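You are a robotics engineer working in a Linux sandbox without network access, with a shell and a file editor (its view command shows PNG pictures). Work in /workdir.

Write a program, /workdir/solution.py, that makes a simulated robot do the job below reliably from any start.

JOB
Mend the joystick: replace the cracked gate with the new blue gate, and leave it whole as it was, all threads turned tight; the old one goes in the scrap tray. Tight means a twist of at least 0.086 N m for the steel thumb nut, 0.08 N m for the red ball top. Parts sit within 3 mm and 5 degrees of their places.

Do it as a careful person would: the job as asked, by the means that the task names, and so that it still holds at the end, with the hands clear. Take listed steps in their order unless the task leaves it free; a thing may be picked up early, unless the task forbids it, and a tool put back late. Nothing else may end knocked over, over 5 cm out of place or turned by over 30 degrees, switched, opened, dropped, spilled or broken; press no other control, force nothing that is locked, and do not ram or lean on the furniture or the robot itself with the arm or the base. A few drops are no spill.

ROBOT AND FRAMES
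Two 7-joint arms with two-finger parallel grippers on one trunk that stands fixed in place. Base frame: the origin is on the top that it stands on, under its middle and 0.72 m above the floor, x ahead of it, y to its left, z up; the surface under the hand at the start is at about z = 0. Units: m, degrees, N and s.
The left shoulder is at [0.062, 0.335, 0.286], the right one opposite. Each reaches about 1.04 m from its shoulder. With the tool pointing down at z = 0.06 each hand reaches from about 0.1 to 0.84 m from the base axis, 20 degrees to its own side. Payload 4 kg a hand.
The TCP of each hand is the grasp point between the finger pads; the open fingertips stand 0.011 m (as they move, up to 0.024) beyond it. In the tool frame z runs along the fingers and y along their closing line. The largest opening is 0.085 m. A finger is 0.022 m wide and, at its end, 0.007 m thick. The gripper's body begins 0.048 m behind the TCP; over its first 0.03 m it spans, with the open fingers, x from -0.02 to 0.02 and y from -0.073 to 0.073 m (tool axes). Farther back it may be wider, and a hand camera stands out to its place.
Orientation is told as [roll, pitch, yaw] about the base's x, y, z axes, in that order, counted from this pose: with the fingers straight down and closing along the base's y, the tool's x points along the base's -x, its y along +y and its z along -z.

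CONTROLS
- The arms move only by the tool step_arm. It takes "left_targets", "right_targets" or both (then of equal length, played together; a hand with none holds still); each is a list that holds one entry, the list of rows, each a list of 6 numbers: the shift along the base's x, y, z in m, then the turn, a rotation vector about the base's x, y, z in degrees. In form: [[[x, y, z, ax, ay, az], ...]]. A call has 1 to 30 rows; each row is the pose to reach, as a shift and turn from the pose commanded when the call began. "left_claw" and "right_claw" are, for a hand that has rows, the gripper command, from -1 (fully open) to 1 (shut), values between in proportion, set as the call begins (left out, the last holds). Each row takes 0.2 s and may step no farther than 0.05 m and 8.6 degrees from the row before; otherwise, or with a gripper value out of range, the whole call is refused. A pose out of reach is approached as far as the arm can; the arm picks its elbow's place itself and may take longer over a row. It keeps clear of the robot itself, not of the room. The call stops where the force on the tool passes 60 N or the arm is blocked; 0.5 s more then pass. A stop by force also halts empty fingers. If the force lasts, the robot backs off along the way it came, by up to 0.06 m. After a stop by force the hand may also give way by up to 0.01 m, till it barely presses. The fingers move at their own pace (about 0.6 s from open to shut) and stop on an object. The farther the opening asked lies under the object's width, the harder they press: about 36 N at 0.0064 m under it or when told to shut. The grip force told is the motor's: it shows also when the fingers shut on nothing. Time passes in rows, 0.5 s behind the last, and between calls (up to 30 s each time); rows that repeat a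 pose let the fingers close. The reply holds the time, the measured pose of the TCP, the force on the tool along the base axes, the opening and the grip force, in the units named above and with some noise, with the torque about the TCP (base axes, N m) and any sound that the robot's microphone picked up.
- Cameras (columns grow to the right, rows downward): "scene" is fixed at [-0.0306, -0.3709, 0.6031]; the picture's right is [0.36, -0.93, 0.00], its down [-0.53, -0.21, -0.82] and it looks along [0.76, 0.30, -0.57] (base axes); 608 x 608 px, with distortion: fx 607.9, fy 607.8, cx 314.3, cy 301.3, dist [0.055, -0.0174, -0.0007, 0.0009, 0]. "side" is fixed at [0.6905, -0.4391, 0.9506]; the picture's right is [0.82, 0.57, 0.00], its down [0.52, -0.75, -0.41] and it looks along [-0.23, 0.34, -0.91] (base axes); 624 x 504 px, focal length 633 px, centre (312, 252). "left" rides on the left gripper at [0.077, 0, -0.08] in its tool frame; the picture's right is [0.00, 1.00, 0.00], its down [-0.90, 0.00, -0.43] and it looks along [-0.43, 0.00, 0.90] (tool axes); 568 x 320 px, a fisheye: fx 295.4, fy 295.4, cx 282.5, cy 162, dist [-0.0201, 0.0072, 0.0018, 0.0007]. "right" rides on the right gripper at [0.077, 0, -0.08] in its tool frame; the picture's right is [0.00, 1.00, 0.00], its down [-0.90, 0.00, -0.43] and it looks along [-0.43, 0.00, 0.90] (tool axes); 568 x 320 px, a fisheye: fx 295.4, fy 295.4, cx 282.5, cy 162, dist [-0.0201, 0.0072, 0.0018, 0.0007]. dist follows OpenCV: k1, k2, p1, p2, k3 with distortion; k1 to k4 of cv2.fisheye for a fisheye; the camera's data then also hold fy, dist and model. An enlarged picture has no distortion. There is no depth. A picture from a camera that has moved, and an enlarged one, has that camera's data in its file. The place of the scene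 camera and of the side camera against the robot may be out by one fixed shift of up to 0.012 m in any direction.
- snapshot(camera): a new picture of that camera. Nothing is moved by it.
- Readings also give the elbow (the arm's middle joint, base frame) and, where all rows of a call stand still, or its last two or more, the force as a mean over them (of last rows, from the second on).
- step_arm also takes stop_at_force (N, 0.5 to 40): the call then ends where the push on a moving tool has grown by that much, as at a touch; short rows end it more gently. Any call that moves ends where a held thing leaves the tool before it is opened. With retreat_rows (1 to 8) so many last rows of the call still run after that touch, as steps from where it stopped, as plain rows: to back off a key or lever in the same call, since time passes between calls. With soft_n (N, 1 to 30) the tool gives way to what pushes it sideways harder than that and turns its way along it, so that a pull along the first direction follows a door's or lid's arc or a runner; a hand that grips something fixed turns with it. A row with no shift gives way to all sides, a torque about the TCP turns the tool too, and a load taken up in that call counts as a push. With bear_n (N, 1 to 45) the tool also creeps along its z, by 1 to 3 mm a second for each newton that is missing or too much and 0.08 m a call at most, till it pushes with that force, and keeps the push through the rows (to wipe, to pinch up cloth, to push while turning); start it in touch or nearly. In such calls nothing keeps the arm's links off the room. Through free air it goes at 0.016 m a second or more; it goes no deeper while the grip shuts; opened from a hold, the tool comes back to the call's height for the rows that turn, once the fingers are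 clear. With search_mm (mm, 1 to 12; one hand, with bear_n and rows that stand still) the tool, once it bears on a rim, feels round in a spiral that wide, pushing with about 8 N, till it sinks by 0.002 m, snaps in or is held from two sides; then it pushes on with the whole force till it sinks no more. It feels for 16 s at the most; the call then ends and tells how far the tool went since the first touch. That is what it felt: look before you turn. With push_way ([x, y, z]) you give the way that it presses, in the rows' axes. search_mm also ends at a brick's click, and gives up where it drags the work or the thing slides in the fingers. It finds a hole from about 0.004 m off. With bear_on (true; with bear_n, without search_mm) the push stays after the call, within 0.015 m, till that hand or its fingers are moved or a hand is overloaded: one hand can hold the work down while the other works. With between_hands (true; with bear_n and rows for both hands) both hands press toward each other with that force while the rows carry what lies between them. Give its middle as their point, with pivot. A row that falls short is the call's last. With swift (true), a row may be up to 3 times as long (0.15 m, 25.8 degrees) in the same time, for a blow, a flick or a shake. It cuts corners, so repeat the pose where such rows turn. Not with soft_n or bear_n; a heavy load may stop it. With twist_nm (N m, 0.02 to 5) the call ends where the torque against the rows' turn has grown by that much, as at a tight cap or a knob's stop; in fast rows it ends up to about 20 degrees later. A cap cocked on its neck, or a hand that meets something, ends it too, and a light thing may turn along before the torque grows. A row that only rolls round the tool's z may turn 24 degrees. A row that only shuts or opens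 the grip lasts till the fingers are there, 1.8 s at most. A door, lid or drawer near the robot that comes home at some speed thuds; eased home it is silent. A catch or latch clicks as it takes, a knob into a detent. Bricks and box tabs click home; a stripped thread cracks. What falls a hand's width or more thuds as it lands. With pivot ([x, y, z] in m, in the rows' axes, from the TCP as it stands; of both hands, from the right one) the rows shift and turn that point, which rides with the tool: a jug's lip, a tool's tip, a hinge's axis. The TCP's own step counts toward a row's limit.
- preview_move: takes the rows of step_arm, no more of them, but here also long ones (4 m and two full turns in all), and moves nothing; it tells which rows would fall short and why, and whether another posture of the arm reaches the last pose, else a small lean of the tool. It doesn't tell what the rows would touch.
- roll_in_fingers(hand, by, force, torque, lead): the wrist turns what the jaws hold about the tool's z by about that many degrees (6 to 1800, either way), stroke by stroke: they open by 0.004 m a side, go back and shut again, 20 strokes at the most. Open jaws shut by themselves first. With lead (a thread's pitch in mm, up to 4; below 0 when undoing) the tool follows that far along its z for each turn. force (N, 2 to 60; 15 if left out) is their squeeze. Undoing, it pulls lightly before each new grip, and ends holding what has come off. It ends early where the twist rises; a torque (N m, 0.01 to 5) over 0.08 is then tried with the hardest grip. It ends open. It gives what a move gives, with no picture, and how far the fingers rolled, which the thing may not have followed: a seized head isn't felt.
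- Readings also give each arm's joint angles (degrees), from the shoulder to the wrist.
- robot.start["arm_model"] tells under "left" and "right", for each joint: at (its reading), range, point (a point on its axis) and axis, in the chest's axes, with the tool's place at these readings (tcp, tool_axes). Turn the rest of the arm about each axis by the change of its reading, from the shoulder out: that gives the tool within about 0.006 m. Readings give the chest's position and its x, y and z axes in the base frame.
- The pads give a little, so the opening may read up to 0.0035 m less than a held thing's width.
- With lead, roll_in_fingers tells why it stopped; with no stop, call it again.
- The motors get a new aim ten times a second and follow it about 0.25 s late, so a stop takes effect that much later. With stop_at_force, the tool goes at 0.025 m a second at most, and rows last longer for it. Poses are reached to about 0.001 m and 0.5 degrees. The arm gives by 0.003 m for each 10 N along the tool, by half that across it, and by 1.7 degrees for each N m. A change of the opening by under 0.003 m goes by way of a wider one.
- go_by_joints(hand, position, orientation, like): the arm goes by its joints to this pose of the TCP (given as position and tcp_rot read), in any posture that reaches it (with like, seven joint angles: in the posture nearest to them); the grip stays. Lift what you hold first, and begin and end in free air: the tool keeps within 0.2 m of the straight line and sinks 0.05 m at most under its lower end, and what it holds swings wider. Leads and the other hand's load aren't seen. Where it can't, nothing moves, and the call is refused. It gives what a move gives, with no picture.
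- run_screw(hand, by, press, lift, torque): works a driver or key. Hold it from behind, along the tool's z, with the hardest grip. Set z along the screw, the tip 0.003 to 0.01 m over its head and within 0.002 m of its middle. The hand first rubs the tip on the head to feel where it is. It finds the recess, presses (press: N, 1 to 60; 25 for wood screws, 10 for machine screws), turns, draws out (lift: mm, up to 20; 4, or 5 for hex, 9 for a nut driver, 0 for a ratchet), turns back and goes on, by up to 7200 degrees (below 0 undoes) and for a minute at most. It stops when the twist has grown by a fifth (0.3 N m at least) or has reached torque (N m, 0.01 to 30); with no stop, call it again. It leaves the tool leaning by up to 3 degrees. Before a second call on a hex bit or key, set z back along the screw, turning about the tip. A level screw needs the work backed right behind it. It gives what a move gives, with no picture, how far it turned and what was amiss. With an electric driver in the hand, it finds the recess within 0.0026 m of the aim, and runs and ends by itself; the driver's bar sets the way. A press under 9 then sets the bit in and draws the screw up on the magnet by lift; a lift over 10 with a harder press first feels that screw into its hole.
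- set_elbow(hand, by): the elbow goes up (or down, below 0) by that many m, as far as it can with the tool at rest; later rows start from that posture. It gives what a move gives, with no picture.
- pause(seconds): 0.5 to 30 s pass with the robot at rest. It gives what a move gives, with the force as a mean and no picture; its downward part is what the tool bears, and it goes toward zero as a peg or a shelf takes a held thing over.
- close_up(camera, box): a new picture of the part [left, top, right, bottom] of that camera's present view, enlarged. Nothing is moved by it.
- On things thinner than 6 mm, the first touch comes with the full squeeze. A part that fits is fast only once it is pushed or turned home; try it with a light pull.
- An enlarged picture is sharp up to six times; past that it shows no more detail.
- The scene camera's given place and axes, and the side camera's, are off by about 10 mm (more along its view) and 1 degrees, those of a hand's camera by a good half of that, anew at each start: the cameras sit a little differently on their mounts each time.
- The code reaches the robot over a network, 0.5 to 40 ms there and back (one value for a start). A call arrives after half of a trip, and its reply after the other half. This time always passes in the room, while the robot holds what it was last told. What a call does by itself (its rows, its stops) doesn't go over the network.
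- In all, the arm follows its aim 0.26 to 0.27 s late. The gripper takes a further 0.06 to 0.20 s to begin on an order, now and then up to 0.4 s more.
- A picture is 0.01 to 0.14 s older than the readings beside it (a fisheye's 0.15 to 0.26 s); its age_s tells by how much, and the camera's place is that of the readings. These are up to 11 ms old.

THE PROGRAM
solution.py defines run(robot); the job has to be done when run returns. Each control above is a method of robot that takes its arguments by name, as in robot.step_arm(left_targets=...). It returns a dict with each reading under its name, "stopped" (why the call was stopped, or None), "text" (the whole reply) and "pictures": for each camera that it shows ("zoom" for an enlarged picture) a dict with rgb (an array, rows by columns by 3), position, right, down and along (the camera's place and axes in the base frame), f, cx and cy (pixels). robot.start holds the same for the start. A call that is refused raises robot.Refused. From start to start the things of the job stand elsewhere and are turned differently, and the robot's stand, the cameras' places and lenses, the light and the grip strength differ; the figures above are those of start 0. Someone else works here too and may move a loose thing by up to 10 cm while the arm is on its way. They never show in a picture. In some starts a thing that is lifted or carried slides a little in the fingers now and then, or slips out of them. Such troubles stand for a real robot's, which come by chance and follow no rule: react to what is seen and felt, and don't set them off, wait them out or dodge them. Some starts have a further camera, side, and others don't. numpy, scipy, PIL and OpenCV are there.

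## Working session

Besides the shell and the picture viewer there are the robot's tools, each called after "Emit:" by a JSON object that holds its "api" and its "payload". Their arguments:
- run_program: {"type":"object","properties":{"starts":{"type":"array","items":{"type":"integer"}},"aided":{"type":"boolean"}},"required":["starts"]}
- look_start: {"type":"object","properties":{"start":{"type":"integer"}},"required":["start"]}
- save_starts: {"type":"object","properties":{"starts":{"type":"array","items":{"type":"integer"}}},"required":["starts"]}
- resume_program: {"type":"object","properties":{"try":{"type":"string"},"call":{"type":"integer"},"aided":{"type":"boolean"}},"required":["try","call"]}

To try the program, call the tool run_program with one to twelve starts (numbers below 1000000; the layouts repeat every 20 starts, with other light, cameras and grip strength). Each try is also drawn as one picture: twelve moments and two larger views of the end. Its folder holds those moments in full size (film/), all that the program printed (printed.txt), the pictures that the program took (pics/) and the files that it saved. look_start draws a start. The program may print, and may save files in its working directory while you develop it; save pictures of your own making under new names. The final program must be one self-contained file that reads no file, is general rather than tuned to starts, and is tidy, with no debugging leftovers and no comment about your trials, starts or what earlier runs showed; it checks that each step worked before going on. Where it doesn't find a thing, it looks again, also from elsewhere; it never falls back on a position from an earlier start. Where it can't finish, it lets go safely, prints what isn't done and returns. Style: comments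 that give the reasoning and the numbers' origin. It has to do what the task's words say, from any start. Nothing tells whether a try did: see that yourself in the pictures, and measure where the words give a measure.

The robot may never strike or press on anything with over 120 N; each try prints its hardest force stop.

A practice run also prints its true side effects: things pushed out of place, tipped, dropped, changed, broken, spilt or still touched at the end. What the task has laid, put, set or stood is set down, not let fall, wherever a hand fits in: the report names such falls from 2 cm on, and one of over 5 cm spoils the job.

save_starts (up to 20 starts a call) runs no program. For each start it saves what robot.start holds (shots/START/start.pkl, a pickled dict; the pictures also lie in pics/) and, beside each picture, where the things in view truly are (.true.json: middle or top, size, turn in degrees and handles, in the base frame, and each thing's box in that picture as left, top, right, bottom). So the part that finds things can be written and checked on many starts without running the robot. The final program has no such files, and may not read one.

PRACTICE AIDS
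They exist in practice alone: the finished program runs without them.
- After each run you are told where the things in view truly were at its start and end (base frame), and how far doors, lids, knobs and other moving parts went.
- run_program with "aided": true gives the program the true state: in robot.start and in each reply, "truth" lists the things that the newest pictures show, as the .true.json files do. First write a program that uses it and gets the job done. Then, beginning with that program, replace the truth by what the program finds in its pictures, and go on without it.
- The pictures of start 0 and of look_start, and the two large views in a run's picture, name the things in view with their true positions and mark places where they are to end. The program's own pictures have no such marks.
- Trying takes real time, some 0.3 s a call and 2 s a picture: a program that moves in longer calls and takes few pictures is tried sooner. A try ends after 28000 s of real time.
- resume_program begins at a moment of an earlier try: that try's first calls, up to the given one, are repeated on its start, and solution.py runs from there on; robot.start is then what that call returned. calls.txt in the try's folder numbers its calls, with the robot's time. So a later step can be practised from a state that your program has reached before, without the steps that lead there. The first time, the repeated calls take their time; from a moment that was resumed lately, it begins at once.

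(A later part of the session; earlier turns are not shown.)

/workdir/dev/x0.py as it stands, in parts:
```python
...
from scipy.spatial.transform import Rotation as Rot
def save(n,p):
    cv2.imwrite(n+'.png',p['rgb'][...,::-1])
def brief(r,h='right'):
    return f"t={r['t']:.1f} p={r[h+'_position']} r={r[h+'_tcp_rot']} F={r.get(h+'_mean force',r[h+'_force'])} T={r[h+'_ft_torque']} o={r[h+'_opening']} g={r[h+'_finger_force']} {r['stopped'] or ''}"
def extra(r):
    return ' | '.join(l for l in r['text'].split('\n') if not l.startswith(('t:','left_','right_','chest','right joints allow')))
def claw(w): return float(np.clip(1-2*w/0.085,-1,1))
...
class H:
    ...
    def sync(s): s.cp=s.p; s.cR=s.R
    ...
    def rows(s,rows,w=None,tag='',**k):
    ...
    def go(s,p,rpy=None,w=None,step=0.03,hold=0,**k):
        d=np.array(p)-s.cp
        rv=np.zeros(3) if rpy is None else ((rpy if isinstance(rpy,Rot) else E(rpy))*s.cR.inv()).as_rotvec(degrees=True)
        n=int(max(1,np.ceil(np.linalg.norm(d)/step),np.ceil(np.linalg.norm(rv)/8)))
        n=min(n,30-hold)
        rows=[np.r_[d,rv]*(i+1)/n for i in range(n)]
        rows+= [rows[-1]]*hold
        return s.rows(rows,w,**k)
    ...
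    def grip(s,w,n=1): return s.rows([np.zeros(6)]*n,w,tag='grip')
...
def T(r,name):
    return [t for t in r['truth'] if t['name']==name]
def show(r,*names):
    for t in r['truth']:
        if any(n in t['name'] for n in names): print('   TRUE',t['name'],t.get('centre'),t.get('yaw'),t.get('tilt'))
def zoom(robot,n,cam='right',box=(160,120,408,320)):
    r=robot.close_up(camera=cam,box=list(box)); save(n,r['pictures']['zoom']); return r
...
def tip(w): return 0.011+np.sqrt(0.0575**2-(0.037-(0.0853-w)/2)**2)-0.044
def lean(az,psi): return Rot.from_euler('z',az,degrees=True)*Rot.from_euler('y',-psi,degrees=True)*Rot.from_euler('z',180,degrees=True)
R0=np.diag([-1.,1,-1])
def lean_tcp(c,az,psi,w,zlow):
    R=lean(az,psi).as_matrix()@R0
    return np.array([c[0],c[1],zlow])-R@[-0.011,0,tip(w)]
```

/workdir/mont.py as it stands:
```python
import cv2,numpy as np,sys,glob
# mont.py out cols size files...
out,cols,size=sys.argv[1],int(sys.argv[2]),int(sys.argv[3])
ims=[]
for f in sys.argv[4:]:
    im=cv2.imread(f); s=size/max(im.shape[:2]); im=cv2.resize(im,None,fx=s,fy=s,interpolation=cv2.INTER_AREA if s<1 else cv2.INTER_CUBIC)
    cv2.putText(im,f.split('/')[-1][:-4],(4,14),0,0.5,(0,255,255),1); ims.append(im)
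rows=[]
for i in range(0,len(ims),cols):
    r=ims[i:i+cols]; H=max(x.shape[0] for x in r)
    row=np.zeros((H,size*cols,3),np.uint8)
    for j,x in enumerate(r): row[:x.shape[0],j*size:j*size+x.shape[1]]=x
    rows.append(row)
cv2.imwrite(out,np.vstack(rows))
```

```bash
cd /workdir; for d in $(ls -d runs/* | tail -3); do echo $d; stat -c %y $d/solution.py $d/printed.txt; cut -c1-200 $d/printed.txt; done; python3 mont.py pics/a.png 6 330 $(for d in $(ls -d runs/* | tail -3); do echo $d/a?.png; done)
```

```text
runs/008_start1
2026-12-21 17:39:05.864488287 +0000
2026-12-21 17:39:25.430819619 +0000
 t=2.1 p=[0.5005, -0.3278, 0.3145] r=[0.0, -0.4, -52.9] F=[-0.2, 0.0, 0.8] T=[-0.01, 0.04, -0.01] o=0.0853 g=0.1  right hand out of reach, approached as far as the arm can: row 7 (row 7: joint 6, 7 at
 t=2.8 p=[0.5, -0.3287, 0.3132] r=[0.1, -0.3, -53.3] F=[-0.1, -0.5, -0.5] T=[-0.01, 0.01, 0.0] o=0.0853 g=0.0  right hand out of reach, approached as far as the arm can: row 1 (row 1: joint 6, 7 at it
 t=3.6 p=[0.5, -0.3287, 0.3133] r=[0.1, -0.3, -53.3] F=[-0.2, 0.2, 0.1] T=[0.03, -0.04, -0.02] o=0.0853 g=0.0  right hand out of reach, approached as far as the arm can: row 1 (row 1: joint 6, 7 at it
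[42.2, 61.3, 118.6, 85.0, -60.3, 117.1, -175.6]
 t=4.4 p=[0.5004, -0.3274, 0.3112] r=[0.6, 0.0, -53.3] F=[0.0, 0.4, -0.1] T=[-0.02, -0.01, 0.0] o=0.0853 g=0.0  right hand out of reach, approached as far as the arm can: row 1 (row 1: joint 6, 7 at i
[42.2, 61.3, 118.4, 85.5, -60.6, 117.0, -175.6]
 t=5.3 p=[0.505, -0.3258, 0.3056] r=[0.5, 0.0, -53.3] F=[0.1, 0.3, 0.7] T=[0.0, -0.01, 0.01] o=0.0853 g=0.1  right hand out of reach, approached as far as the arm can: row 1 (row 1: joint 6, 7 at its 
[41.7, 62.6, 118.7, 85.4, -62.0, 117.6, -175.7]
grip t=6.3 p=[0.505, -0.3258, 0.3056] r=[0.5, 0.0, -53.3] F=[0.04, 0.33, -0.21] T=[0.0, 0.01, 0.03] o=0.0753 g=0.1  
   TRUE blue gate [0.833, -0.11, 0.02] 6.0 0
grip t=7.3 p=[0.505, -0.3258, 0.3056] r=[0.5, 0.0, -53.3] F=[-0.28, -0.4, 0.22] T=[-0.02, -0.02, -0.02] o=0.0702 g=0.0  
   TRUE blue gate [0.833, -0.11, 0.02] 6.0 0
grip t=8.2 p=[0.505, -0.3258, 0.3056] r=[0.5, 0.0, -53.3] F=[0.4, -0.22, -0.13] T=[-0.02, 0.0, 0.0] o=0.0649 g=0.0  
   TRUE blue gate [0.833, -0.11, 0.02] 6.0 0
grip t=9.2 p=[0.5049, -0.3257, 0.3055] r=[0.7, -0.5, -53.3] F=[-0.03, -0.04, -0.03] T=[-0.03, 0.02, -0.03] o=0.0604 g=0.1  
   TRUE blue gate [0.833, -0.11, 0.02] 6.0 0
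grip t=10.6 p=[0.5049, -0.3257, 0.3054] r=[0.7, -0.5, -53.3] F=[0.23, 0.06, -0.13] T=[0.01, 0.03, 0.02] o=0.0001 g=25.0  
   TRUE blue gate [0.833, -0.11, 0.02] 6.0 0
 t=11.6 p=[0.5034, -0.326, 0.3142] r=[0.8, -0.5, -52.8] F=[0.4, 0.0, 0.8] T=[0.0, -0.01, 0.0] o=0.0001 g=25.4  right hand out of reach, approached as far as the arm can: row 2 (row 2: joint 6, 7 at it
   TRUE blue gate [0.833, -0.11, 0.02] 6.0 0
runs/008_start16
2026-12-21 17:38:59.464281363 +0000
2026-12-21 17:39:19.472496495 +0000
 t=2.3 p=[0.5002, -0.3065, 0.2624] r=[0.1, -0.1, -54.7] F=[0.4, 0.2, -0.1] T=[-0.01, 0.03, 0.03] o=0.0852 g=0.0  right hand out of reach, approached as far as the arm can: row 8 (row 8: joint 6, 7 at 
 t=3.0 p=[0.4995, -0.3075, 0.2628] r=[0.2, 0.0, -55.2] F=[0.2, -0.5, 0.5] T=[0.0, 0.01, -0.01] o=0.0852 g=0.0  right hand out of reach, approached as far as the arm can: row 1 (row 1: joint 6, 7 at it
 t=3.8 p=[0.4994, -0.3076, 0.2616] r=[0.1, 0.0, -55.2] F=[-1.2, -0.3, 0.9] T=[-0.01, 0.0, -0.02] o=0.0852 g=0.0  right hand out of reach, approached as far as the arm can: row 1 (row 1: joint 6, 7 at 
[44.1, 68.9, 120.2, 91.8, -65.2, 117.3, -175.6]
 t=4.7 p=[0.5001, -0.3086, 0.2602] r=[0.6, 0.2, -55.2] F=[0.5, 0.7, -0.3] T=[-0.01, 0.0, -0.03] o=0.0852 g=0.0  right hand out of reach, approached as far as the arm can: row 1 (row 1: joint 6, 7 at i
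[43.9, 68.8, 120.0, 92.2, -65.5, 117.1, -175.4]
 t=5.5 p=[0.5029, -0.3071, 0.2583] r=[0.6, 0.2, -55.2] F=[-0.2, 0.0, 0.0] T=[0.02, 0.01, -0.03] o=0.0852 g=0.1  right hand out of reach, approached as far as the arm can: row 1 (row 1: joint 6, 7 at i
[43.9, 69.1, 119.7, 91.9, -66.0, 117.1, -175.9]
grip t=6.6 p=[0.5029, -0.3071, 0.2582] r=[0.6, 0.2, -55.2] F=[-0.06, -0.22, -0.2] T=[-0.04, -0.01, 0.0] o=0.0753 g=0.1  
   TRUE blue gate [0.891, -0.111, 0.02] 6.0 0
grip t=7.6 p=[0.5029, -0.3071, 0.2582] r=[0.6, 0.2, -55.2] F=[0.04, 0.01, -0.12] T=[0.03, 0.0, 0.02] o=0.0701 g=0.0  
   TRUE blue gate [0.891, -0.111, 0.02] 6.0 0
grip t=8.5 p=[0.5029, -0.3071, 0.2582] r=[0.6, 0.2, -55.2] F=[-0.16, 0.03, -0.12] T=[0.0, 0.01, 0.01] o=0.0652 g=0.0  
   TRUE blue gate [0.891, -0.111, 0.02] 6.0 0
grip t=9.5 p=[0.5029, -0.3071, 0.2582] r=[0.6, 0.2, -55.2] F=[-0.03, -0.11, -0.14] T=[-0.01, 0.03, 0.01] o=0.0602 g=0.2  
   TRUE blue gate [0.891, -0.111, 0.02] 6.0 0
grip t=10.9 p=[0.5029, -0.3071, 0.2582] r=[0.6, 0.2, -55.2] F=[-0.14, -0.17, -0.15] T=[-0.01, -0.01, 0.01] o=0.0 g=34.5  
   TRUE blue gate [0.891, -0.111, 0.02] 6.0 0
 t=11.9 p=[0.5018, -0.3083, 0.2672] r=[0.8, -0.3, -54.7] F=[0.2, -0.7, 0.5] T=[0.01, 0.01, -0.02] o=0.0 g=34.0  right hand out of reach, approached as far as the arm can: row 2 (row 2: joint 6, 7 at i
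   TRUE blue gate [0.891, -0.111, 0.02] 6.0 0
runs/008_start2
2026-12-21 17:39:02.102345602 +0000
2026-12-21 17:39:29.456496839 +0000
 t=3.6 p=[0.5486, -0.2495, 0.2522] r=[0.0, -0.2, -120.2] F=[0.2, -0.1, -0.6] T=[-0.05, -0.03, -0.02] o=0.0849 g=0.0  
 t=5.5 p=[0.5973, -0.2483, 0.2196] r=[-0.1, 0.1, -170.0] F=[-0.3, 0.1, -0.3] T=[0.02, -0.06, -0.01] o=0.0849 g=0.2  
 t=8.4 p=[0.8729, -0.1456, 0.0981] r=[-0.1, 45.0, -170.2] F=[0.5, 0.4, -0.5] T=[0.01, 0.0, -0.02] o=0.0849 g=0.2  
[175.0, -64.2, 142.9, 68.1, 85.5, 24.7, -62.4]
 t=11.2 p=[0.9051, -0.1448, 0.0706] r=[0.3, 54.0, -123.9] F=[-0.5, -0.4, 0.0] T=[-0.01, -0.01, 0.03] o=0.0849 g=0.0  
[163.1, -97.1, 77.5, 34.8, 64.1, 51.8, 53.0]
 t=13.6 p=[0.9053, -0.1445, 0.0359] r=[0.2, 54.0, -124.0] F=[0.2, -0.6, 0.1] T=[-0.01, 0.02, -0.01] o=0.0849 g=0.1  
[163.7, -99.9, 77.3, 33.2, 63.9, 50.4, 56.2]
grip t=14.6 p=[0.9058, -0.1455, 0.0372] r=[0.5, 54.0, -123.7] F=[0.73, -0.62, 1.04] T=[-0.08, -0.08, 0.04] o=0.0756 g=1.4  
   TRUE blue gate [0.91, -0.135, 0.02] 0.0 0
grip t=15.5 p=[0.9052, -0.1453, 0.0372] r=[0.1, 53.8, -124.1] F=[1.29, -0.8, 2.4] T=[-0.06, -0.07, -0.03] o=0.0708 g=1.3  
   TRUE blue gate [0.908, -0.133, 0.02] -2.0 0
grip t=16.4 p=[0.9052, -0.1452, 0.038] r=[0.3, 53.9, -123.8] F=[0.42, -0.71, 3.17] T=[-0.04, -0.05, 0.03] o=0.0658 g=2.7  
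   TRUE blue gate [0.909, -0.133, 0.02] -7.0 0
grip t=18.1 p=[0.9045, -0.1448, 0.034] r=[0.3, 54.1, -123.6] F=[0.56, -0.79, 4.05] T=[0.0, 0.02, 0.05] o=0.0618 g=0.0 stopped in row 1 (right hand): the held thing left the tool; the commanded pose is
   TRUE blue gate [0.913, -0.13, 0.02] -22.0 0
grip t=19.6 p=[0.9044, -0.1454, 0.0356] r=[0.7, 54.2, -123.3] F=[-0.46, -0.28, 1.53] T=[-0.01, -0.07, -0.01] o=0.0541 g=40.5  
   TRUE blue gate [0.914, -0.131, 0.02] -32.0 0
 t=21.1 p=[0.9036, -0.1445, 0.0836] r=[0.5, 54.1, -123.4] F=[-0.2, -0.2, -0.8] T=[0.01, 0.01, -0.02] o=0.0541 g=40.5  
   TRUE blue gate [0.913, -0.13, 0.068] -32.0 0
```

View /workdir/pics/a.png

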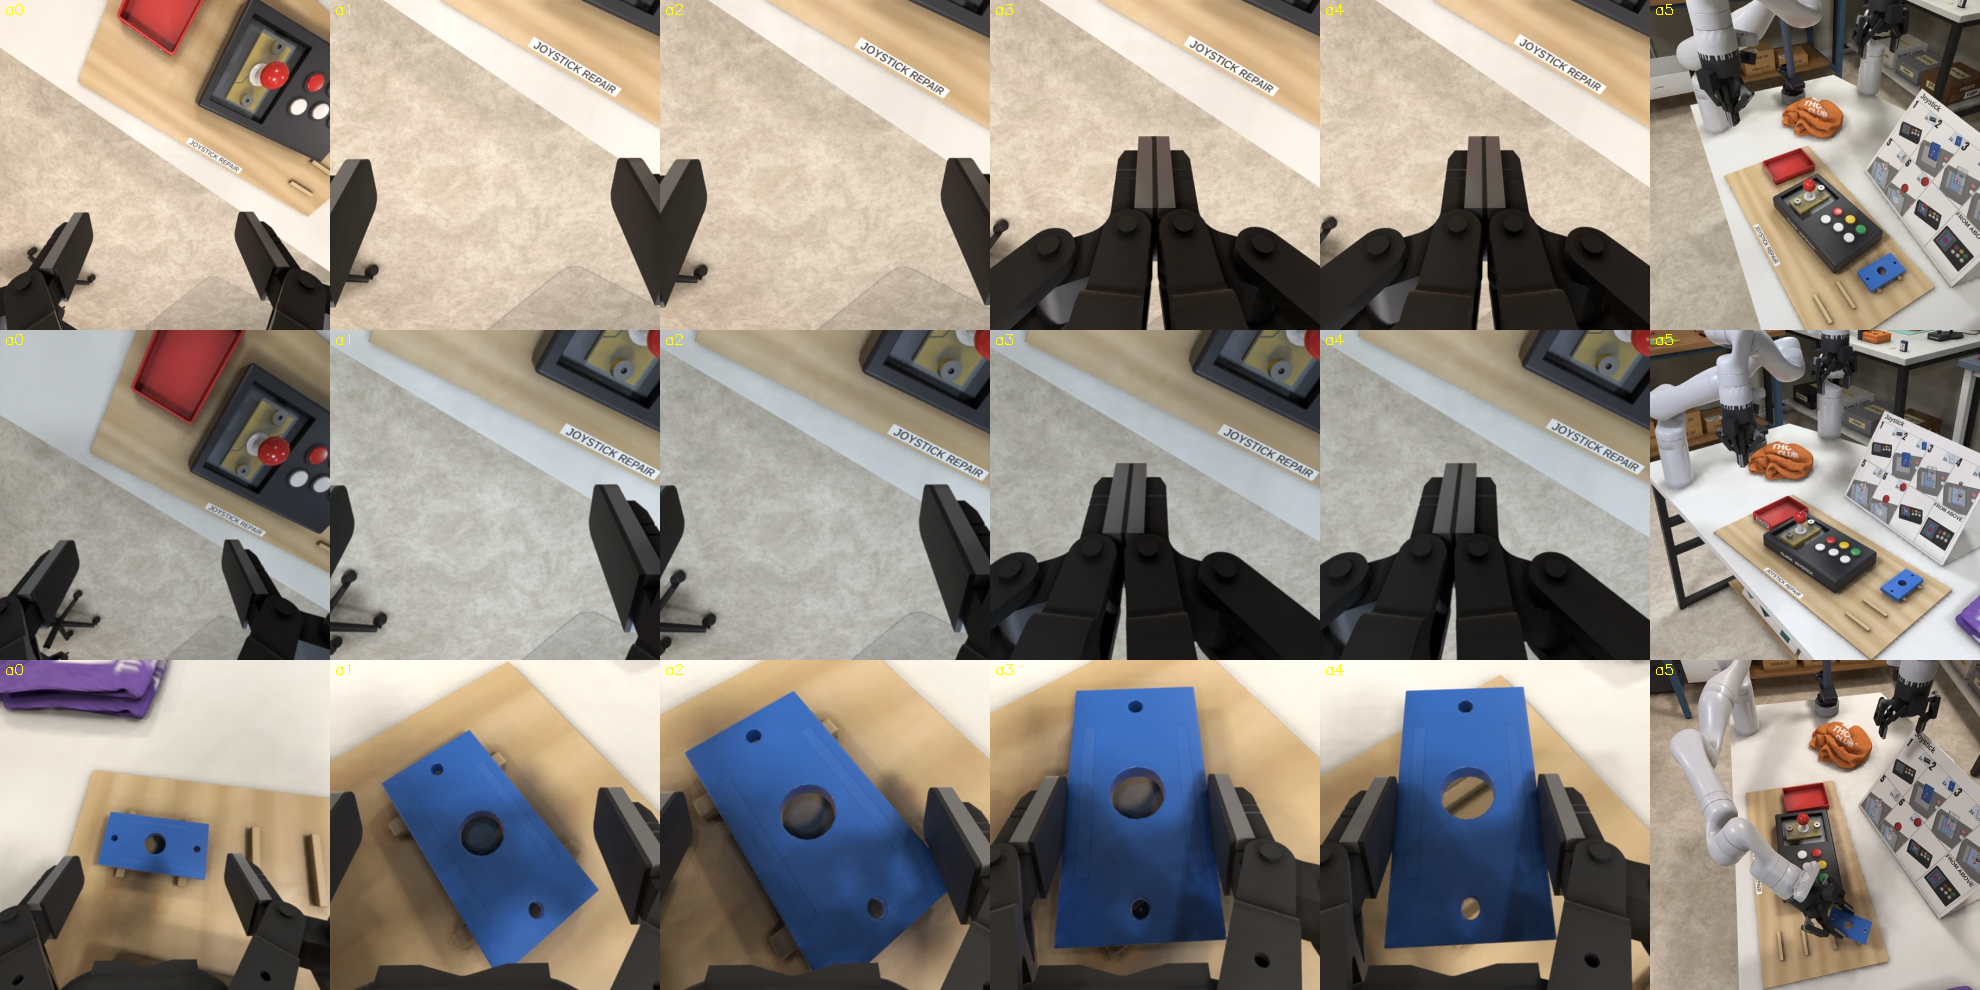

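```bash
cd /workdir; python3 - <<'E'
s=open('dev/x0.py').read()
s=s.replace("def save(n,p):","_log=open('log.txt','w')\ndef print(*a): _log.write(' '.join(map(str,a))+'\\n'); _log.flush()\ndef save(n,p):")
s=s.replace("{r['stopped'] or ''}\"","\"")
s=s.replace("if not l.startswith(('t:','left_','right_','chest','right joints allow')))","if not l.startswith(('t:','left_','right_','chest','right joints allow'))).replace('(right hand): the force on the tool changed by as much as was asked','FORCE').replace(\"; the commanded pose now lies on the row's line, as far along as the tool got\",'')")
open('dev/x0.py','w').write(s)
E
cat > dev/e1.py <<'E'
def put(h,xy,z,rpy,w):
    h.go([*h.cp[:2],0.15])
    h.go([*xy,0.15],rpy)
    h.go([*xy,z+0.01])
    h.go([*xy,z-0.008],step=0.002,stop_at_force=3,tag='down')
    h.grip(w)
    h.go([*xy,0.15])
def run(robot):
    h=H(robot)
    b=np.array([0.5948,-0.1598]); yaw=1
    # finger length at three openings
    for w in (0.075,0.054,0.02):
        h.go([0.70,-0.30,0.06 if w<0.07 else 0.15],[0,0,-90],w=w); h.go([0.70,-0.30,0.04])
        h.go([0.70,-0.30,0.015],step=0.001,stop_at_force=3,tag='touch %.3f %.4f'%(w,tip(w)+0.007))
    h.go([0.70,-0.30,0.15],w=0.072)
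    h.go([*b,0.15],[0,0,yaw-90])
    h.go([*b,0.08],step=0.02); h.go([*b,0.0672],step=0.004,stop_at_force=5)
    h.grip(0.0); show(h.last,'cover','cracked')
    h.go([*b,0.125],step=0.004,stop_at_force=5); show(h.last,'cover','cracked')
    zoom(robot,'a0',box=(140,60,428,320))
    put(h,[0.69,-0.30],0.027,[0,0,-180+3],0.07); show(h.last,'cover','cracked')
    zoom(robot,'a1',box=(140,20,428,280))
    h.go([*b,0.15],[0,0,yaw-90],w=0.068)
    h.go([*b,0.07],step=0.02); h.go([*b,0.0595],step=0.004,stop_at_force=5)
    h.grip(0.0); show(h.last,'cover','cracked')
    h.go([*b,0.125],step=0.004,stop_at_force=5); show(h.last,'cover','cracked')
    zoom(robot,'a2',box=(140,60,428,320))
    put(h,[0.427,-0.185],0.0335,[0,0,-85],0.062); show(h.last,'cover','cracked')
    h.go([b[0],b[1]-0.03,0.13],[0,0,yaw-90],w=0.085)
    zoom(robot,'a3',box=(160,20,408,260))
    h.go([b[0]-0.06,b[1],0.12],[0,-30,yaw])
    zoom(robot,'a4',box=(190,40,378,230))
    h.go([0.6,-0.25,0.2],[0,0,-90])
    c=np.array([0.864,-0.127]); az=5+90-35
    h.go([0.7,-0.25,0.2],lean(az,20))
    h.go(lean_tcp(c,az,48,0.054,0.06),lean(az,48)); print(h.last['right_joint angles'])
    h.go(lean_tcp(c,az,48,0.054,0.0165),step=0.004,stop_at_force=6); print(h.last['right_joint angles'])
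    h.grip(0.0); show(h.last,'blue')
    h.go(h.cp+[0,0,0.10],step=0.01); show(h.last,'blue')
    c=np.array([0.42,-0.04])
    h.go([0.7,-0.2,0.17],lean(75,48))
    h.go(lean_tcp(c,90,48,0.054,0.13),lean(90,48)); print(h.last['right_joint angles'])
    h.go(lean_tcp(c,90,48,0.054,0.015))
    h.go(lean_tcp(c,90,48,0.054,-0.005),step=0.002,stop_at_force=3); show(h.last,'blue')
    h.grip(0.075); show(h.last,'blue')
    h.go(h.cp+[0,0,0.1]); h.go([*c,0.13],[0,0,-90])
    zoom(robot,'a5',box=(140,20,428,280)); show(h.last,'blue'); print(h.last['right_joint angles'])
E
cat dev/x0.py dev/e1.py > solution.py
```

```text
(no output)
```

Emit:
{"api": "resume_program", "payload": {"try": "007_start0", "call": 169, "aided": true}}

```text
start 0: the program ran to its end; ended at 467 s after 53 calls; force stops 2, the hardest at 70 N; side effects: none; picture: runs/009_start0/film.png
truly, at the start (base frame, m): joystick case middle [0.663, -0.158, 0.05], turned 1.0 degrees; blue gate middle [0.864, -0.127, 0.02], turned 5.0 degrees; clear gate cover middle [0.595, -0.16, 0.05], turned 1.0 degrees; white dust sleeve middle [0.595, -0.16, 0.067], turned 1.0 degrees; steel thumb nut middle [0.595, -0.2, 0.059], turned 1.0 degrees; steel thumb nut middle [0.594, -0.12, 0.059], turned 1.0 degrees; red ball top middle [0.595, -0.16, 0.099], turned 1.0 degrees; cracked gate middle [0.595, -0.16, 0.042], turned 1.0 degrees; scrap top [0.427, -0.185, 0.011], turned 5.0 degrees; leaflet middle [0.57, 0.162, 0.133], turned -13.0 degrees; scrap tray middle [0.427, -0.185, 0.02], turned 5.0 degrees; orange t-shirt middle [0.181, 0.008, 0.028]; joystick repair board middle [0.655, -0.205, 0.008], turned 5.0 degrees
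truly, at the end (base frame, m): joystick case middle [0.487, -0.176, 0.071], turned 1.0 degrees; blue gate middle [0.866, -0.126, 0.02], turned -23.0 degrees; clear gate cover middle [0.421, -0.177, 0.083], turned 1.0 degrees; white dust sleeve middle [0.46, -0.319, 0.021], turned 14.0 degrees; steel thumb nut middle [0.423, -0.217, 0.096], turned 164.0 degrees; steel thumb nut middle [0.572, -0.322, 0.013], turned 31.0 degrees; red ball top middle [0.402, -0.32, 0.023], turned -24.0 degrees; cracked gate middle [0.42, -0.177, 0.075], turned 1.0 degrees; scrap top [0.43, -0.184, 0.011], turned 4.0 degrees; scrap tray middle [0.43, -0.184, 0.019], turned 4.0 degrees; leaflet middle [0.57, 0.162, 0.133], turned -13.0 degrees; orange t-shirt middle [0.181, 0.008, 0.028]; joystick repair board middle [0.656, -0.206, 0.008], turned 5.0 degrees
```

```bash
cd /workdir; d=$(ls -d runs/* | tail -1); echo $d; grep -E "touch|TRUE|down|^\[|stop|reach|grip" $d/log.txt | cut -c1-170; tail -1 $d/calls.txt; python3 mont.py pics/a.png 3 568 $d/a?.png
```

```text
runs/009_start0
touch 0.075 0.0219 t=392.2 p=[0.7003, -0.3012, 0.0218] r=[0.0, 0.1, -90.0] F=[-0.5, -0.8, 0.9] T=[0.03, 0.03, 0.03] o=0.0751 g=0.1  stopped in row 24 FORCE
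touch 0.054 0.0274 t=398.0 p=[0.7006, -0.2989, 0.0274] r=[-0.4, 0.0, -90.1] F=[-0.9, -0.3, 0.4] T=[-0.01, -0.03, 0.01] o=0.054 g=0.0  stopped in row 16 FORCE
touch 0.020 0.0313 t=402.7 p=[0.6984, -0.3005, 0.031] r=[-0.1, 0.1, -90.1] F=[0.1, -1.1, 0.4] T=[-0.02, -0.01, 0.02] o=0.02 g=0.0  stopped in row 12 FORCE
grip t=410.1 p=[0.5959, -0.1608, 0.0675] r=[0.3, -0.2, -88.8] F=[-0.26, -0.08, 0.17] T=[-0.04, 0.0, 0.01] o=0.0582 g=36.1  
   TRUE clear gate cover [0.596, -0.16, 0.05] 2.0 0
   TRUE cracked gate [0.596, -0.16, 0.042] 2.0 0
 t=411.2 p=[0.5957, -0.1609, 0.0716] r=[0.3, -0.1, -88.8] F=[-0.5, -0.1, -1.5] T=[0.05, -0.01, -0.03] o=0.0582 g=36.2  stopped in row 3 FORCE
   TRUE clear gate cover [0.596, -0.16, 0.054] 2.0 0
   TRUE cracked gate [0.596, -0.16, 0.042] 2.0 0
 t=412.7 p=[0.5993, -0.1591, 0.1623] r=[1.6, 0.1, -88.9] F=[0.5, -0.1, -1.6] T=[-0.03, 0.02, -0.01] o=0.0002 g=26.5  stopped in row 3 (right hand): the held thing left th
down t=418.5 p=[0.6897, -0.3, 0.0307] r=[-0.1, 0.1, -176.9] F=[0.1, -1.1, 0.3] T=[0.02, 0.0, 0.02] o=0.0002 g=26.3  stopped in row 4 FORCE
grip t=419.9 p=[0.6895, -0.3, 0.0308] r=[-0.1, 0.0, -176.9] F=[0.09, 0.05, 0.18] T=[0.03, 0.0, -0.01] o=0.0703 g=0.2  
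   TRUE clear gate cover [0.585, -0.158, 0.058] -7.0 10
   TRUE cracked gate [0.582, -0.156, 0.042] 0.0 0
 t=426.5 p=[0.5944, -0.1599, 0.0771] r=[-0.8, 0.5, -88.8] F=[-0.5, -0.2, 3.7] T=[0.04, 0.16, -0.01] o=0.0691 g=1.4  stopped in row 3 FORCE
grip t=428.1 p=[0.5918, -0.1592, 0.0831] r=[-0.5, 0.0, -88.0] F=[-6.62, -2.48, 12.96] T=[-0.17, 0.26, 0.56] o=0.0292 g=35.5  
   TRUE clear gate cover [0.577, -0.157, 0.058] 4.0 10
   TRUE cracked gate [0.582, -0.156, 0.042] 0.0 0
 t=429.5 p=[0.591, -0.1592, 0.0833] r=[-0.3, -0.1, -87.2] F=[-0.4, -1.0, 0.9] T=[0.02, -0.14, 0.26] o=0.0283 g=35.4  stopped in row 4 FORCE
   TRUE clear gate cover [0.576, -0.158, 0.058] 5.0 10
   TRUE cracked gate [0.582, -0.156, 0.042] 0.0 0
 t=433.6 p=[0.4175, -0.1837, 0.1331] r=[-1.3, 0.6, -85.4] F=[-1.2, -1.0, 1.1] T=[-0.05, 0.07, 0.03] o=0.0056 g=34.6  stops so far: 1, the hardest at 70 N | stopped in row
down t=434.6 p=[0.4176, -0.1838, 0.1345] r=[-1.7, 0.7, -85.5] F=[1.3, 1.4, -4.1] T=[-0.02, 0.1, -0.01] o=0.006 g=35.1  stops so far: 1, the hardest at 70 N | stopped in r
grip t=436.1 p=[0.4179, -0.184, 0.1347] r=[-1.6, 0.8, -85.5] F=[0.22, 0.13, -1.0] T=[0.0, -0.04, 0.01] o=0.0626 g=0.0  stops so far: 1, the hardest at 70 N
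 t=436.9 p=[0.4268, -0.1854, 0.1468] r=[-1.6, 0.8, -85.5] F=[-0.3, -0.5, 0.0] T=[0.0, 0.02, 0.0] o=0.0626 g=0.1  stops so far: 1, the hardest at 70 N
   TRUE clear gate cover [0.418, -0.181, 0.084] 4.0 10
   TRUE cracked gate [0.417, -0.181, 0.076] 4.0 10
 t=438.6 p=[0.5947, -0.1895, 0.1282] r=[0.3, 0.0, -89.0] F=[0.8, 0.8, -0.2] T=[-0.01, 0.04, -0.03] o=0.0853 g=0.1  stops so far: 1, the hardest at 70 N
 t=441.6 p=[0.5342, -0.1618, 0.1178] r=[0.1, -30.0, 1.2] F=[-0.5, 0.4, -0.4] T=[0.0, 0.01, 0.02] o=0.0853 g=0.0  stops so far: 1, the hardest at 70 N
 t=444.6 p=[0.5992, -0.2497, 0.1963] r=[0.1, -0.3, -90.1] F=[0.1, -0.1, -0.6] T=[0.0, 0.05, -0.02] o=0.0853 g=0.2  stops so far: 1, the hardest at 70 N
 t=446.1 p=[0.6995, -0.25, 0.198] r=[0.0, 19.7, -120.2] F=[0.4, 0.9, 0.7] T=[-0.04, 0.0, -0.02] o=0.0853 g=0.1  stops so far: 1, the hardest at 70 N
 t=448.3 p=[0.8603, -0.1355, 0.0794] r=[0.2, 47.8, -120.1] F=[-0.7, 0.2, -1.6] T=[0.05, -0.06, -0.05] o=0.0853 g=0.0  stops so far: 1, the hardest at 70 N
[-2.1, 71.8, -5.4, 43.2, -49.0, 50.1, 89.0]
 t=451.1 p=[0.8595, -0.1337, 0.0364] r=[0.6, 48.0, -119.9] F=[1.1, 0.9, 1.9] T=[-0.05, -0.02, 0.07] o=0.0853 g=0.0  stops so far: 1, the hardest at 70 N
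[-2.5, 75.4, -7.2, 43.6, -49.8, 46.9, 92.8]
grip t=452.7 p=[0.8607, -0.1348, 0.0406] r=[1.1, 48.0, -119.6] F=[1.48, -0.57, 4.36] T=[-0.02, -0.09, 0.01] o=0.0557 g=35.5  stops so far: 1, the hardest at 70 N
   TRUE blue gate [0.868, -0.12, 0.02] -22.0 0
 t=455.5 p=[0.8597, -0.1343, 0.1245] r=[0.6, 47.8, -120.0] F=[-0.2, 0.0, 0.7] T=[-0.01, -0.04, -0.01] o=0.0001 g=29.0  stops so far: 1, the hardest at 70 N | stopped in r
   TRUE blue gate [0.866, -0.126, 0.02] -23.0 0
 t=457.3 p=[0.6993, -0.2029, 0.1655] r=[0.0, 48.2, -105.2] F=[0.3, 0.4, 0.5] T=[0.04, -0.03, -0.02] o=0.0001 g=29.5  stops so far: 1, the hardest at 70 N
 t=460.0 p=[0.4182, -0.0491, 0.1502] r=[0.4, 47.9, -89.8] F=[-0.5, 0.9, 0.0] T=[0.02, -0.02, -0.01] o=0.0001 g=29.0  stops so far: 1, the hardest at 70 N
[-13.7, 36.7, -30.1, 121.4, -64.0, 33.2, 137.5]
 t=461.5 p=[0.4177, -0.0497, 0.0585] r=[0.1, 47.4, -89.8] F=[0.4, -2.6, 1.9] T=[-0.1, 0.01, 0.0] o=0.0001 g=0.1  stops so far: 2, the hardest at 70 N | stopped in row 4 (
 t=462.5 p=[0.4174, -0.0494, 0.059] r=[0.1, 47.6, -89.7] F=[-0.6, -0.7, 1.8] T=[-0.14, 0.0, 0.0] o=0.0001 g=0.1  stops so far: 2, the hardest at 70 N | stopped in row 2 F
   TRUE blue gate [0.866, -0.126, 0.02] -23.0 0
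grip t=463.8 p=[0.4179, -0.0494, 0.0587] r=[0.1, 47.4, -89.9] F=[-0.58, -0.43, 1.41] T=[-0.14, 0.04, -0.02] o=0.0749 g=0.0  stops so far: 2, the hardest at 70 N
   TRUE blue gate [0.866, -0.126, 0.02] -23.0 0
 t=465.1 p=[0.4187, -0.0493, 0.1565] r=[0.2, 47.5, -89.8] F=[0.0, -0.1, -1.0] T=[-0.01, 0.02, -0.01] o=0.0749 g=0.0  stops so far: 2, the hardest at 70 N
 t=467.0 p=[0.421, -0.0387, 0.1301] r=[0.3, 0.4, -90.2] F=[-0.3, -0.1, 0.3] T=[0.03, 0.03, 0.0] o=0.0749 g=0.1  stops so far: 2, the hardest at 70 N
   TRUE blue gate [0.866, -0.126, 0.02] -23.0 0
[53.5, 32.7, 22.2, 99.2, -15.5, 50.6, 65.1]
222 467.0 s close_up
```

View /workdir/pics/a.png

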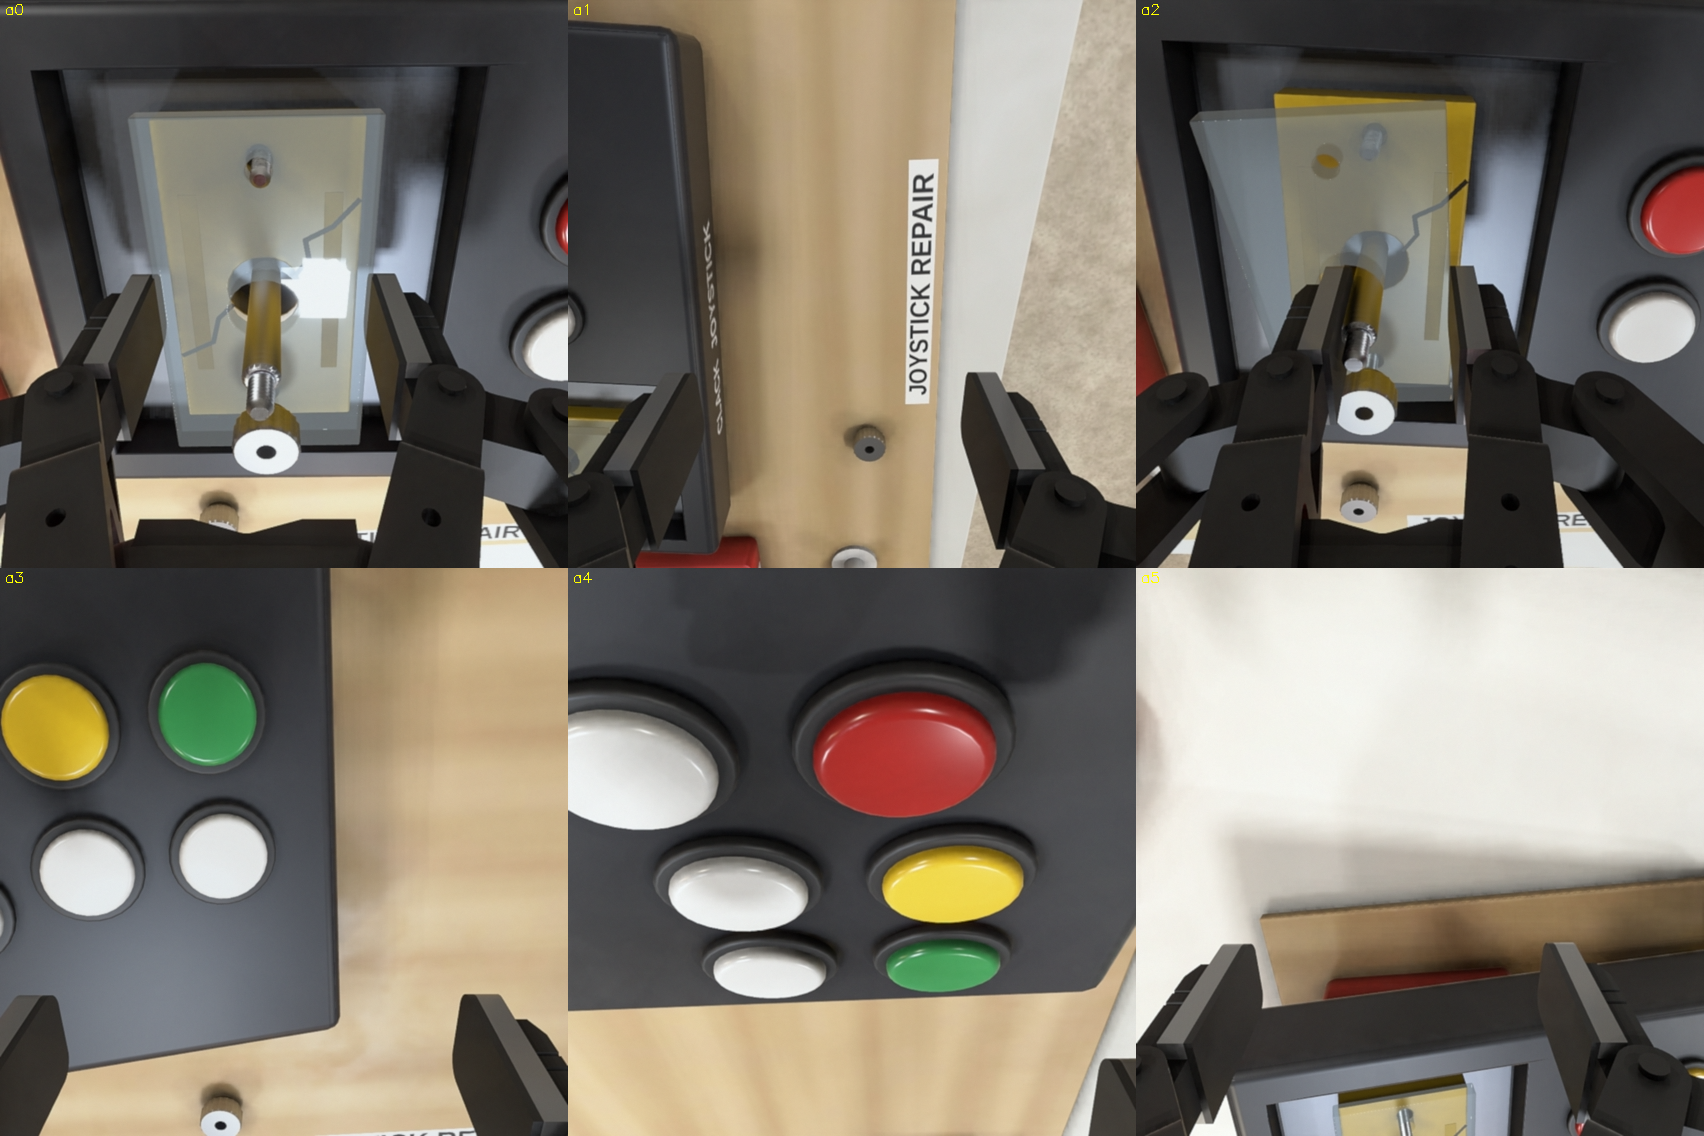

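```bash
cd /workdir; cat >> dev/x0.py <<'E'
def keep(n,r,cam,h):
    p=dict(r['pictures'][cam]); cv2.imwrite(n+'.png',p.pop('rgb')[...,::-1])
    p['tcp']=h.p; p['rot']=h.last['right_tcp_rot']; p['truth']=r.get('truth'); p['opening']=h.last['right_opening']
    pickle.dump(p,open(n+'.pkl','wb'))
def campose(cam,yaw,tilt=0):
    R=Rot.from_euler('z',yaw,degrees=True)*Rot.from_euler('y',tilt,degrees=True)
    return np.array(cam)-(R.as_matrix()@R0)@[0.077,0,-0.08],R
E
cat > dev/e1.py <<'E'
def run(robot):
    L=H(robot,'left')
    L.go([L.p[0],L.p[1],0.40]); L.go([0.36,0.30,0.42])
    h=H(robot); h.last=L.last
    p,R=campose([0.62,-0.17,0.48],-90,10)
    t0=time.time()
    h.last=robot.go_by_joints(hand='right',position=list(p),orientation=list(R.as_euler('xyz',degrees=True)),like=[15,30,0,60,0,80,75]); h.sync()
    print(brief(h.last),extra(h.last),h.last['right_joint angles'],h.last['left_joint angles'],time.time()-t0)
    r=robot.snapshot(camera='right'); keep('o0',r,'right',h)
    b=np.array(T(r,'red ball top')[0]['centre']); yaw=T(r,'joystick case')[0]['yaw']
    h.go(*campose([0.62,-0.32,0.48],-90,25))
    r=robot.snapshot(camera='right'); keep('o1',r,'right',h)
    def C(x,y,z): return np.r_[b[:2],0]+Rot.from_euler('z',yaw,degrees=True).apply([x,y,z])
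    for i,(c,a,t) in enumerate([(C(0.05,0.05,0.33),-90,0),(C(0.06,0.02,0.23),-90,0),(C(0.14,0.0,0.26),-180,0),(C(0.06,-0.02,0.23),-270,0),(C(0.0,-0.12,0.23),-290,-15)]):
        h.go(*campose(c,yaw+a,t)); print(h.last['right_joint angles'])
        r=robot.snapshot(camera='right'); keep('s%d'%i,r,'right',h)
        r=robot.close_up(camera='right',box=[134,0,434,300]); keep('z%d'%i,r,'zoom',h)
    # does creeping keep the lateral position?
    h.go([0.6,-0.3,0.2],[0,0,-90]); h.go([0.45,-0.33,0.2],w=0.02); h.go([0.45,-0.33,0.04])
    for i in range(3):
        h.go([0.45,-0.33,0.038])
        h.rows([np.zeros(6)]*6,bear_n=3,tag='bear')
E
cat dev/x0.py dev/e1.py > solution.py
```

```text
(no output)
```

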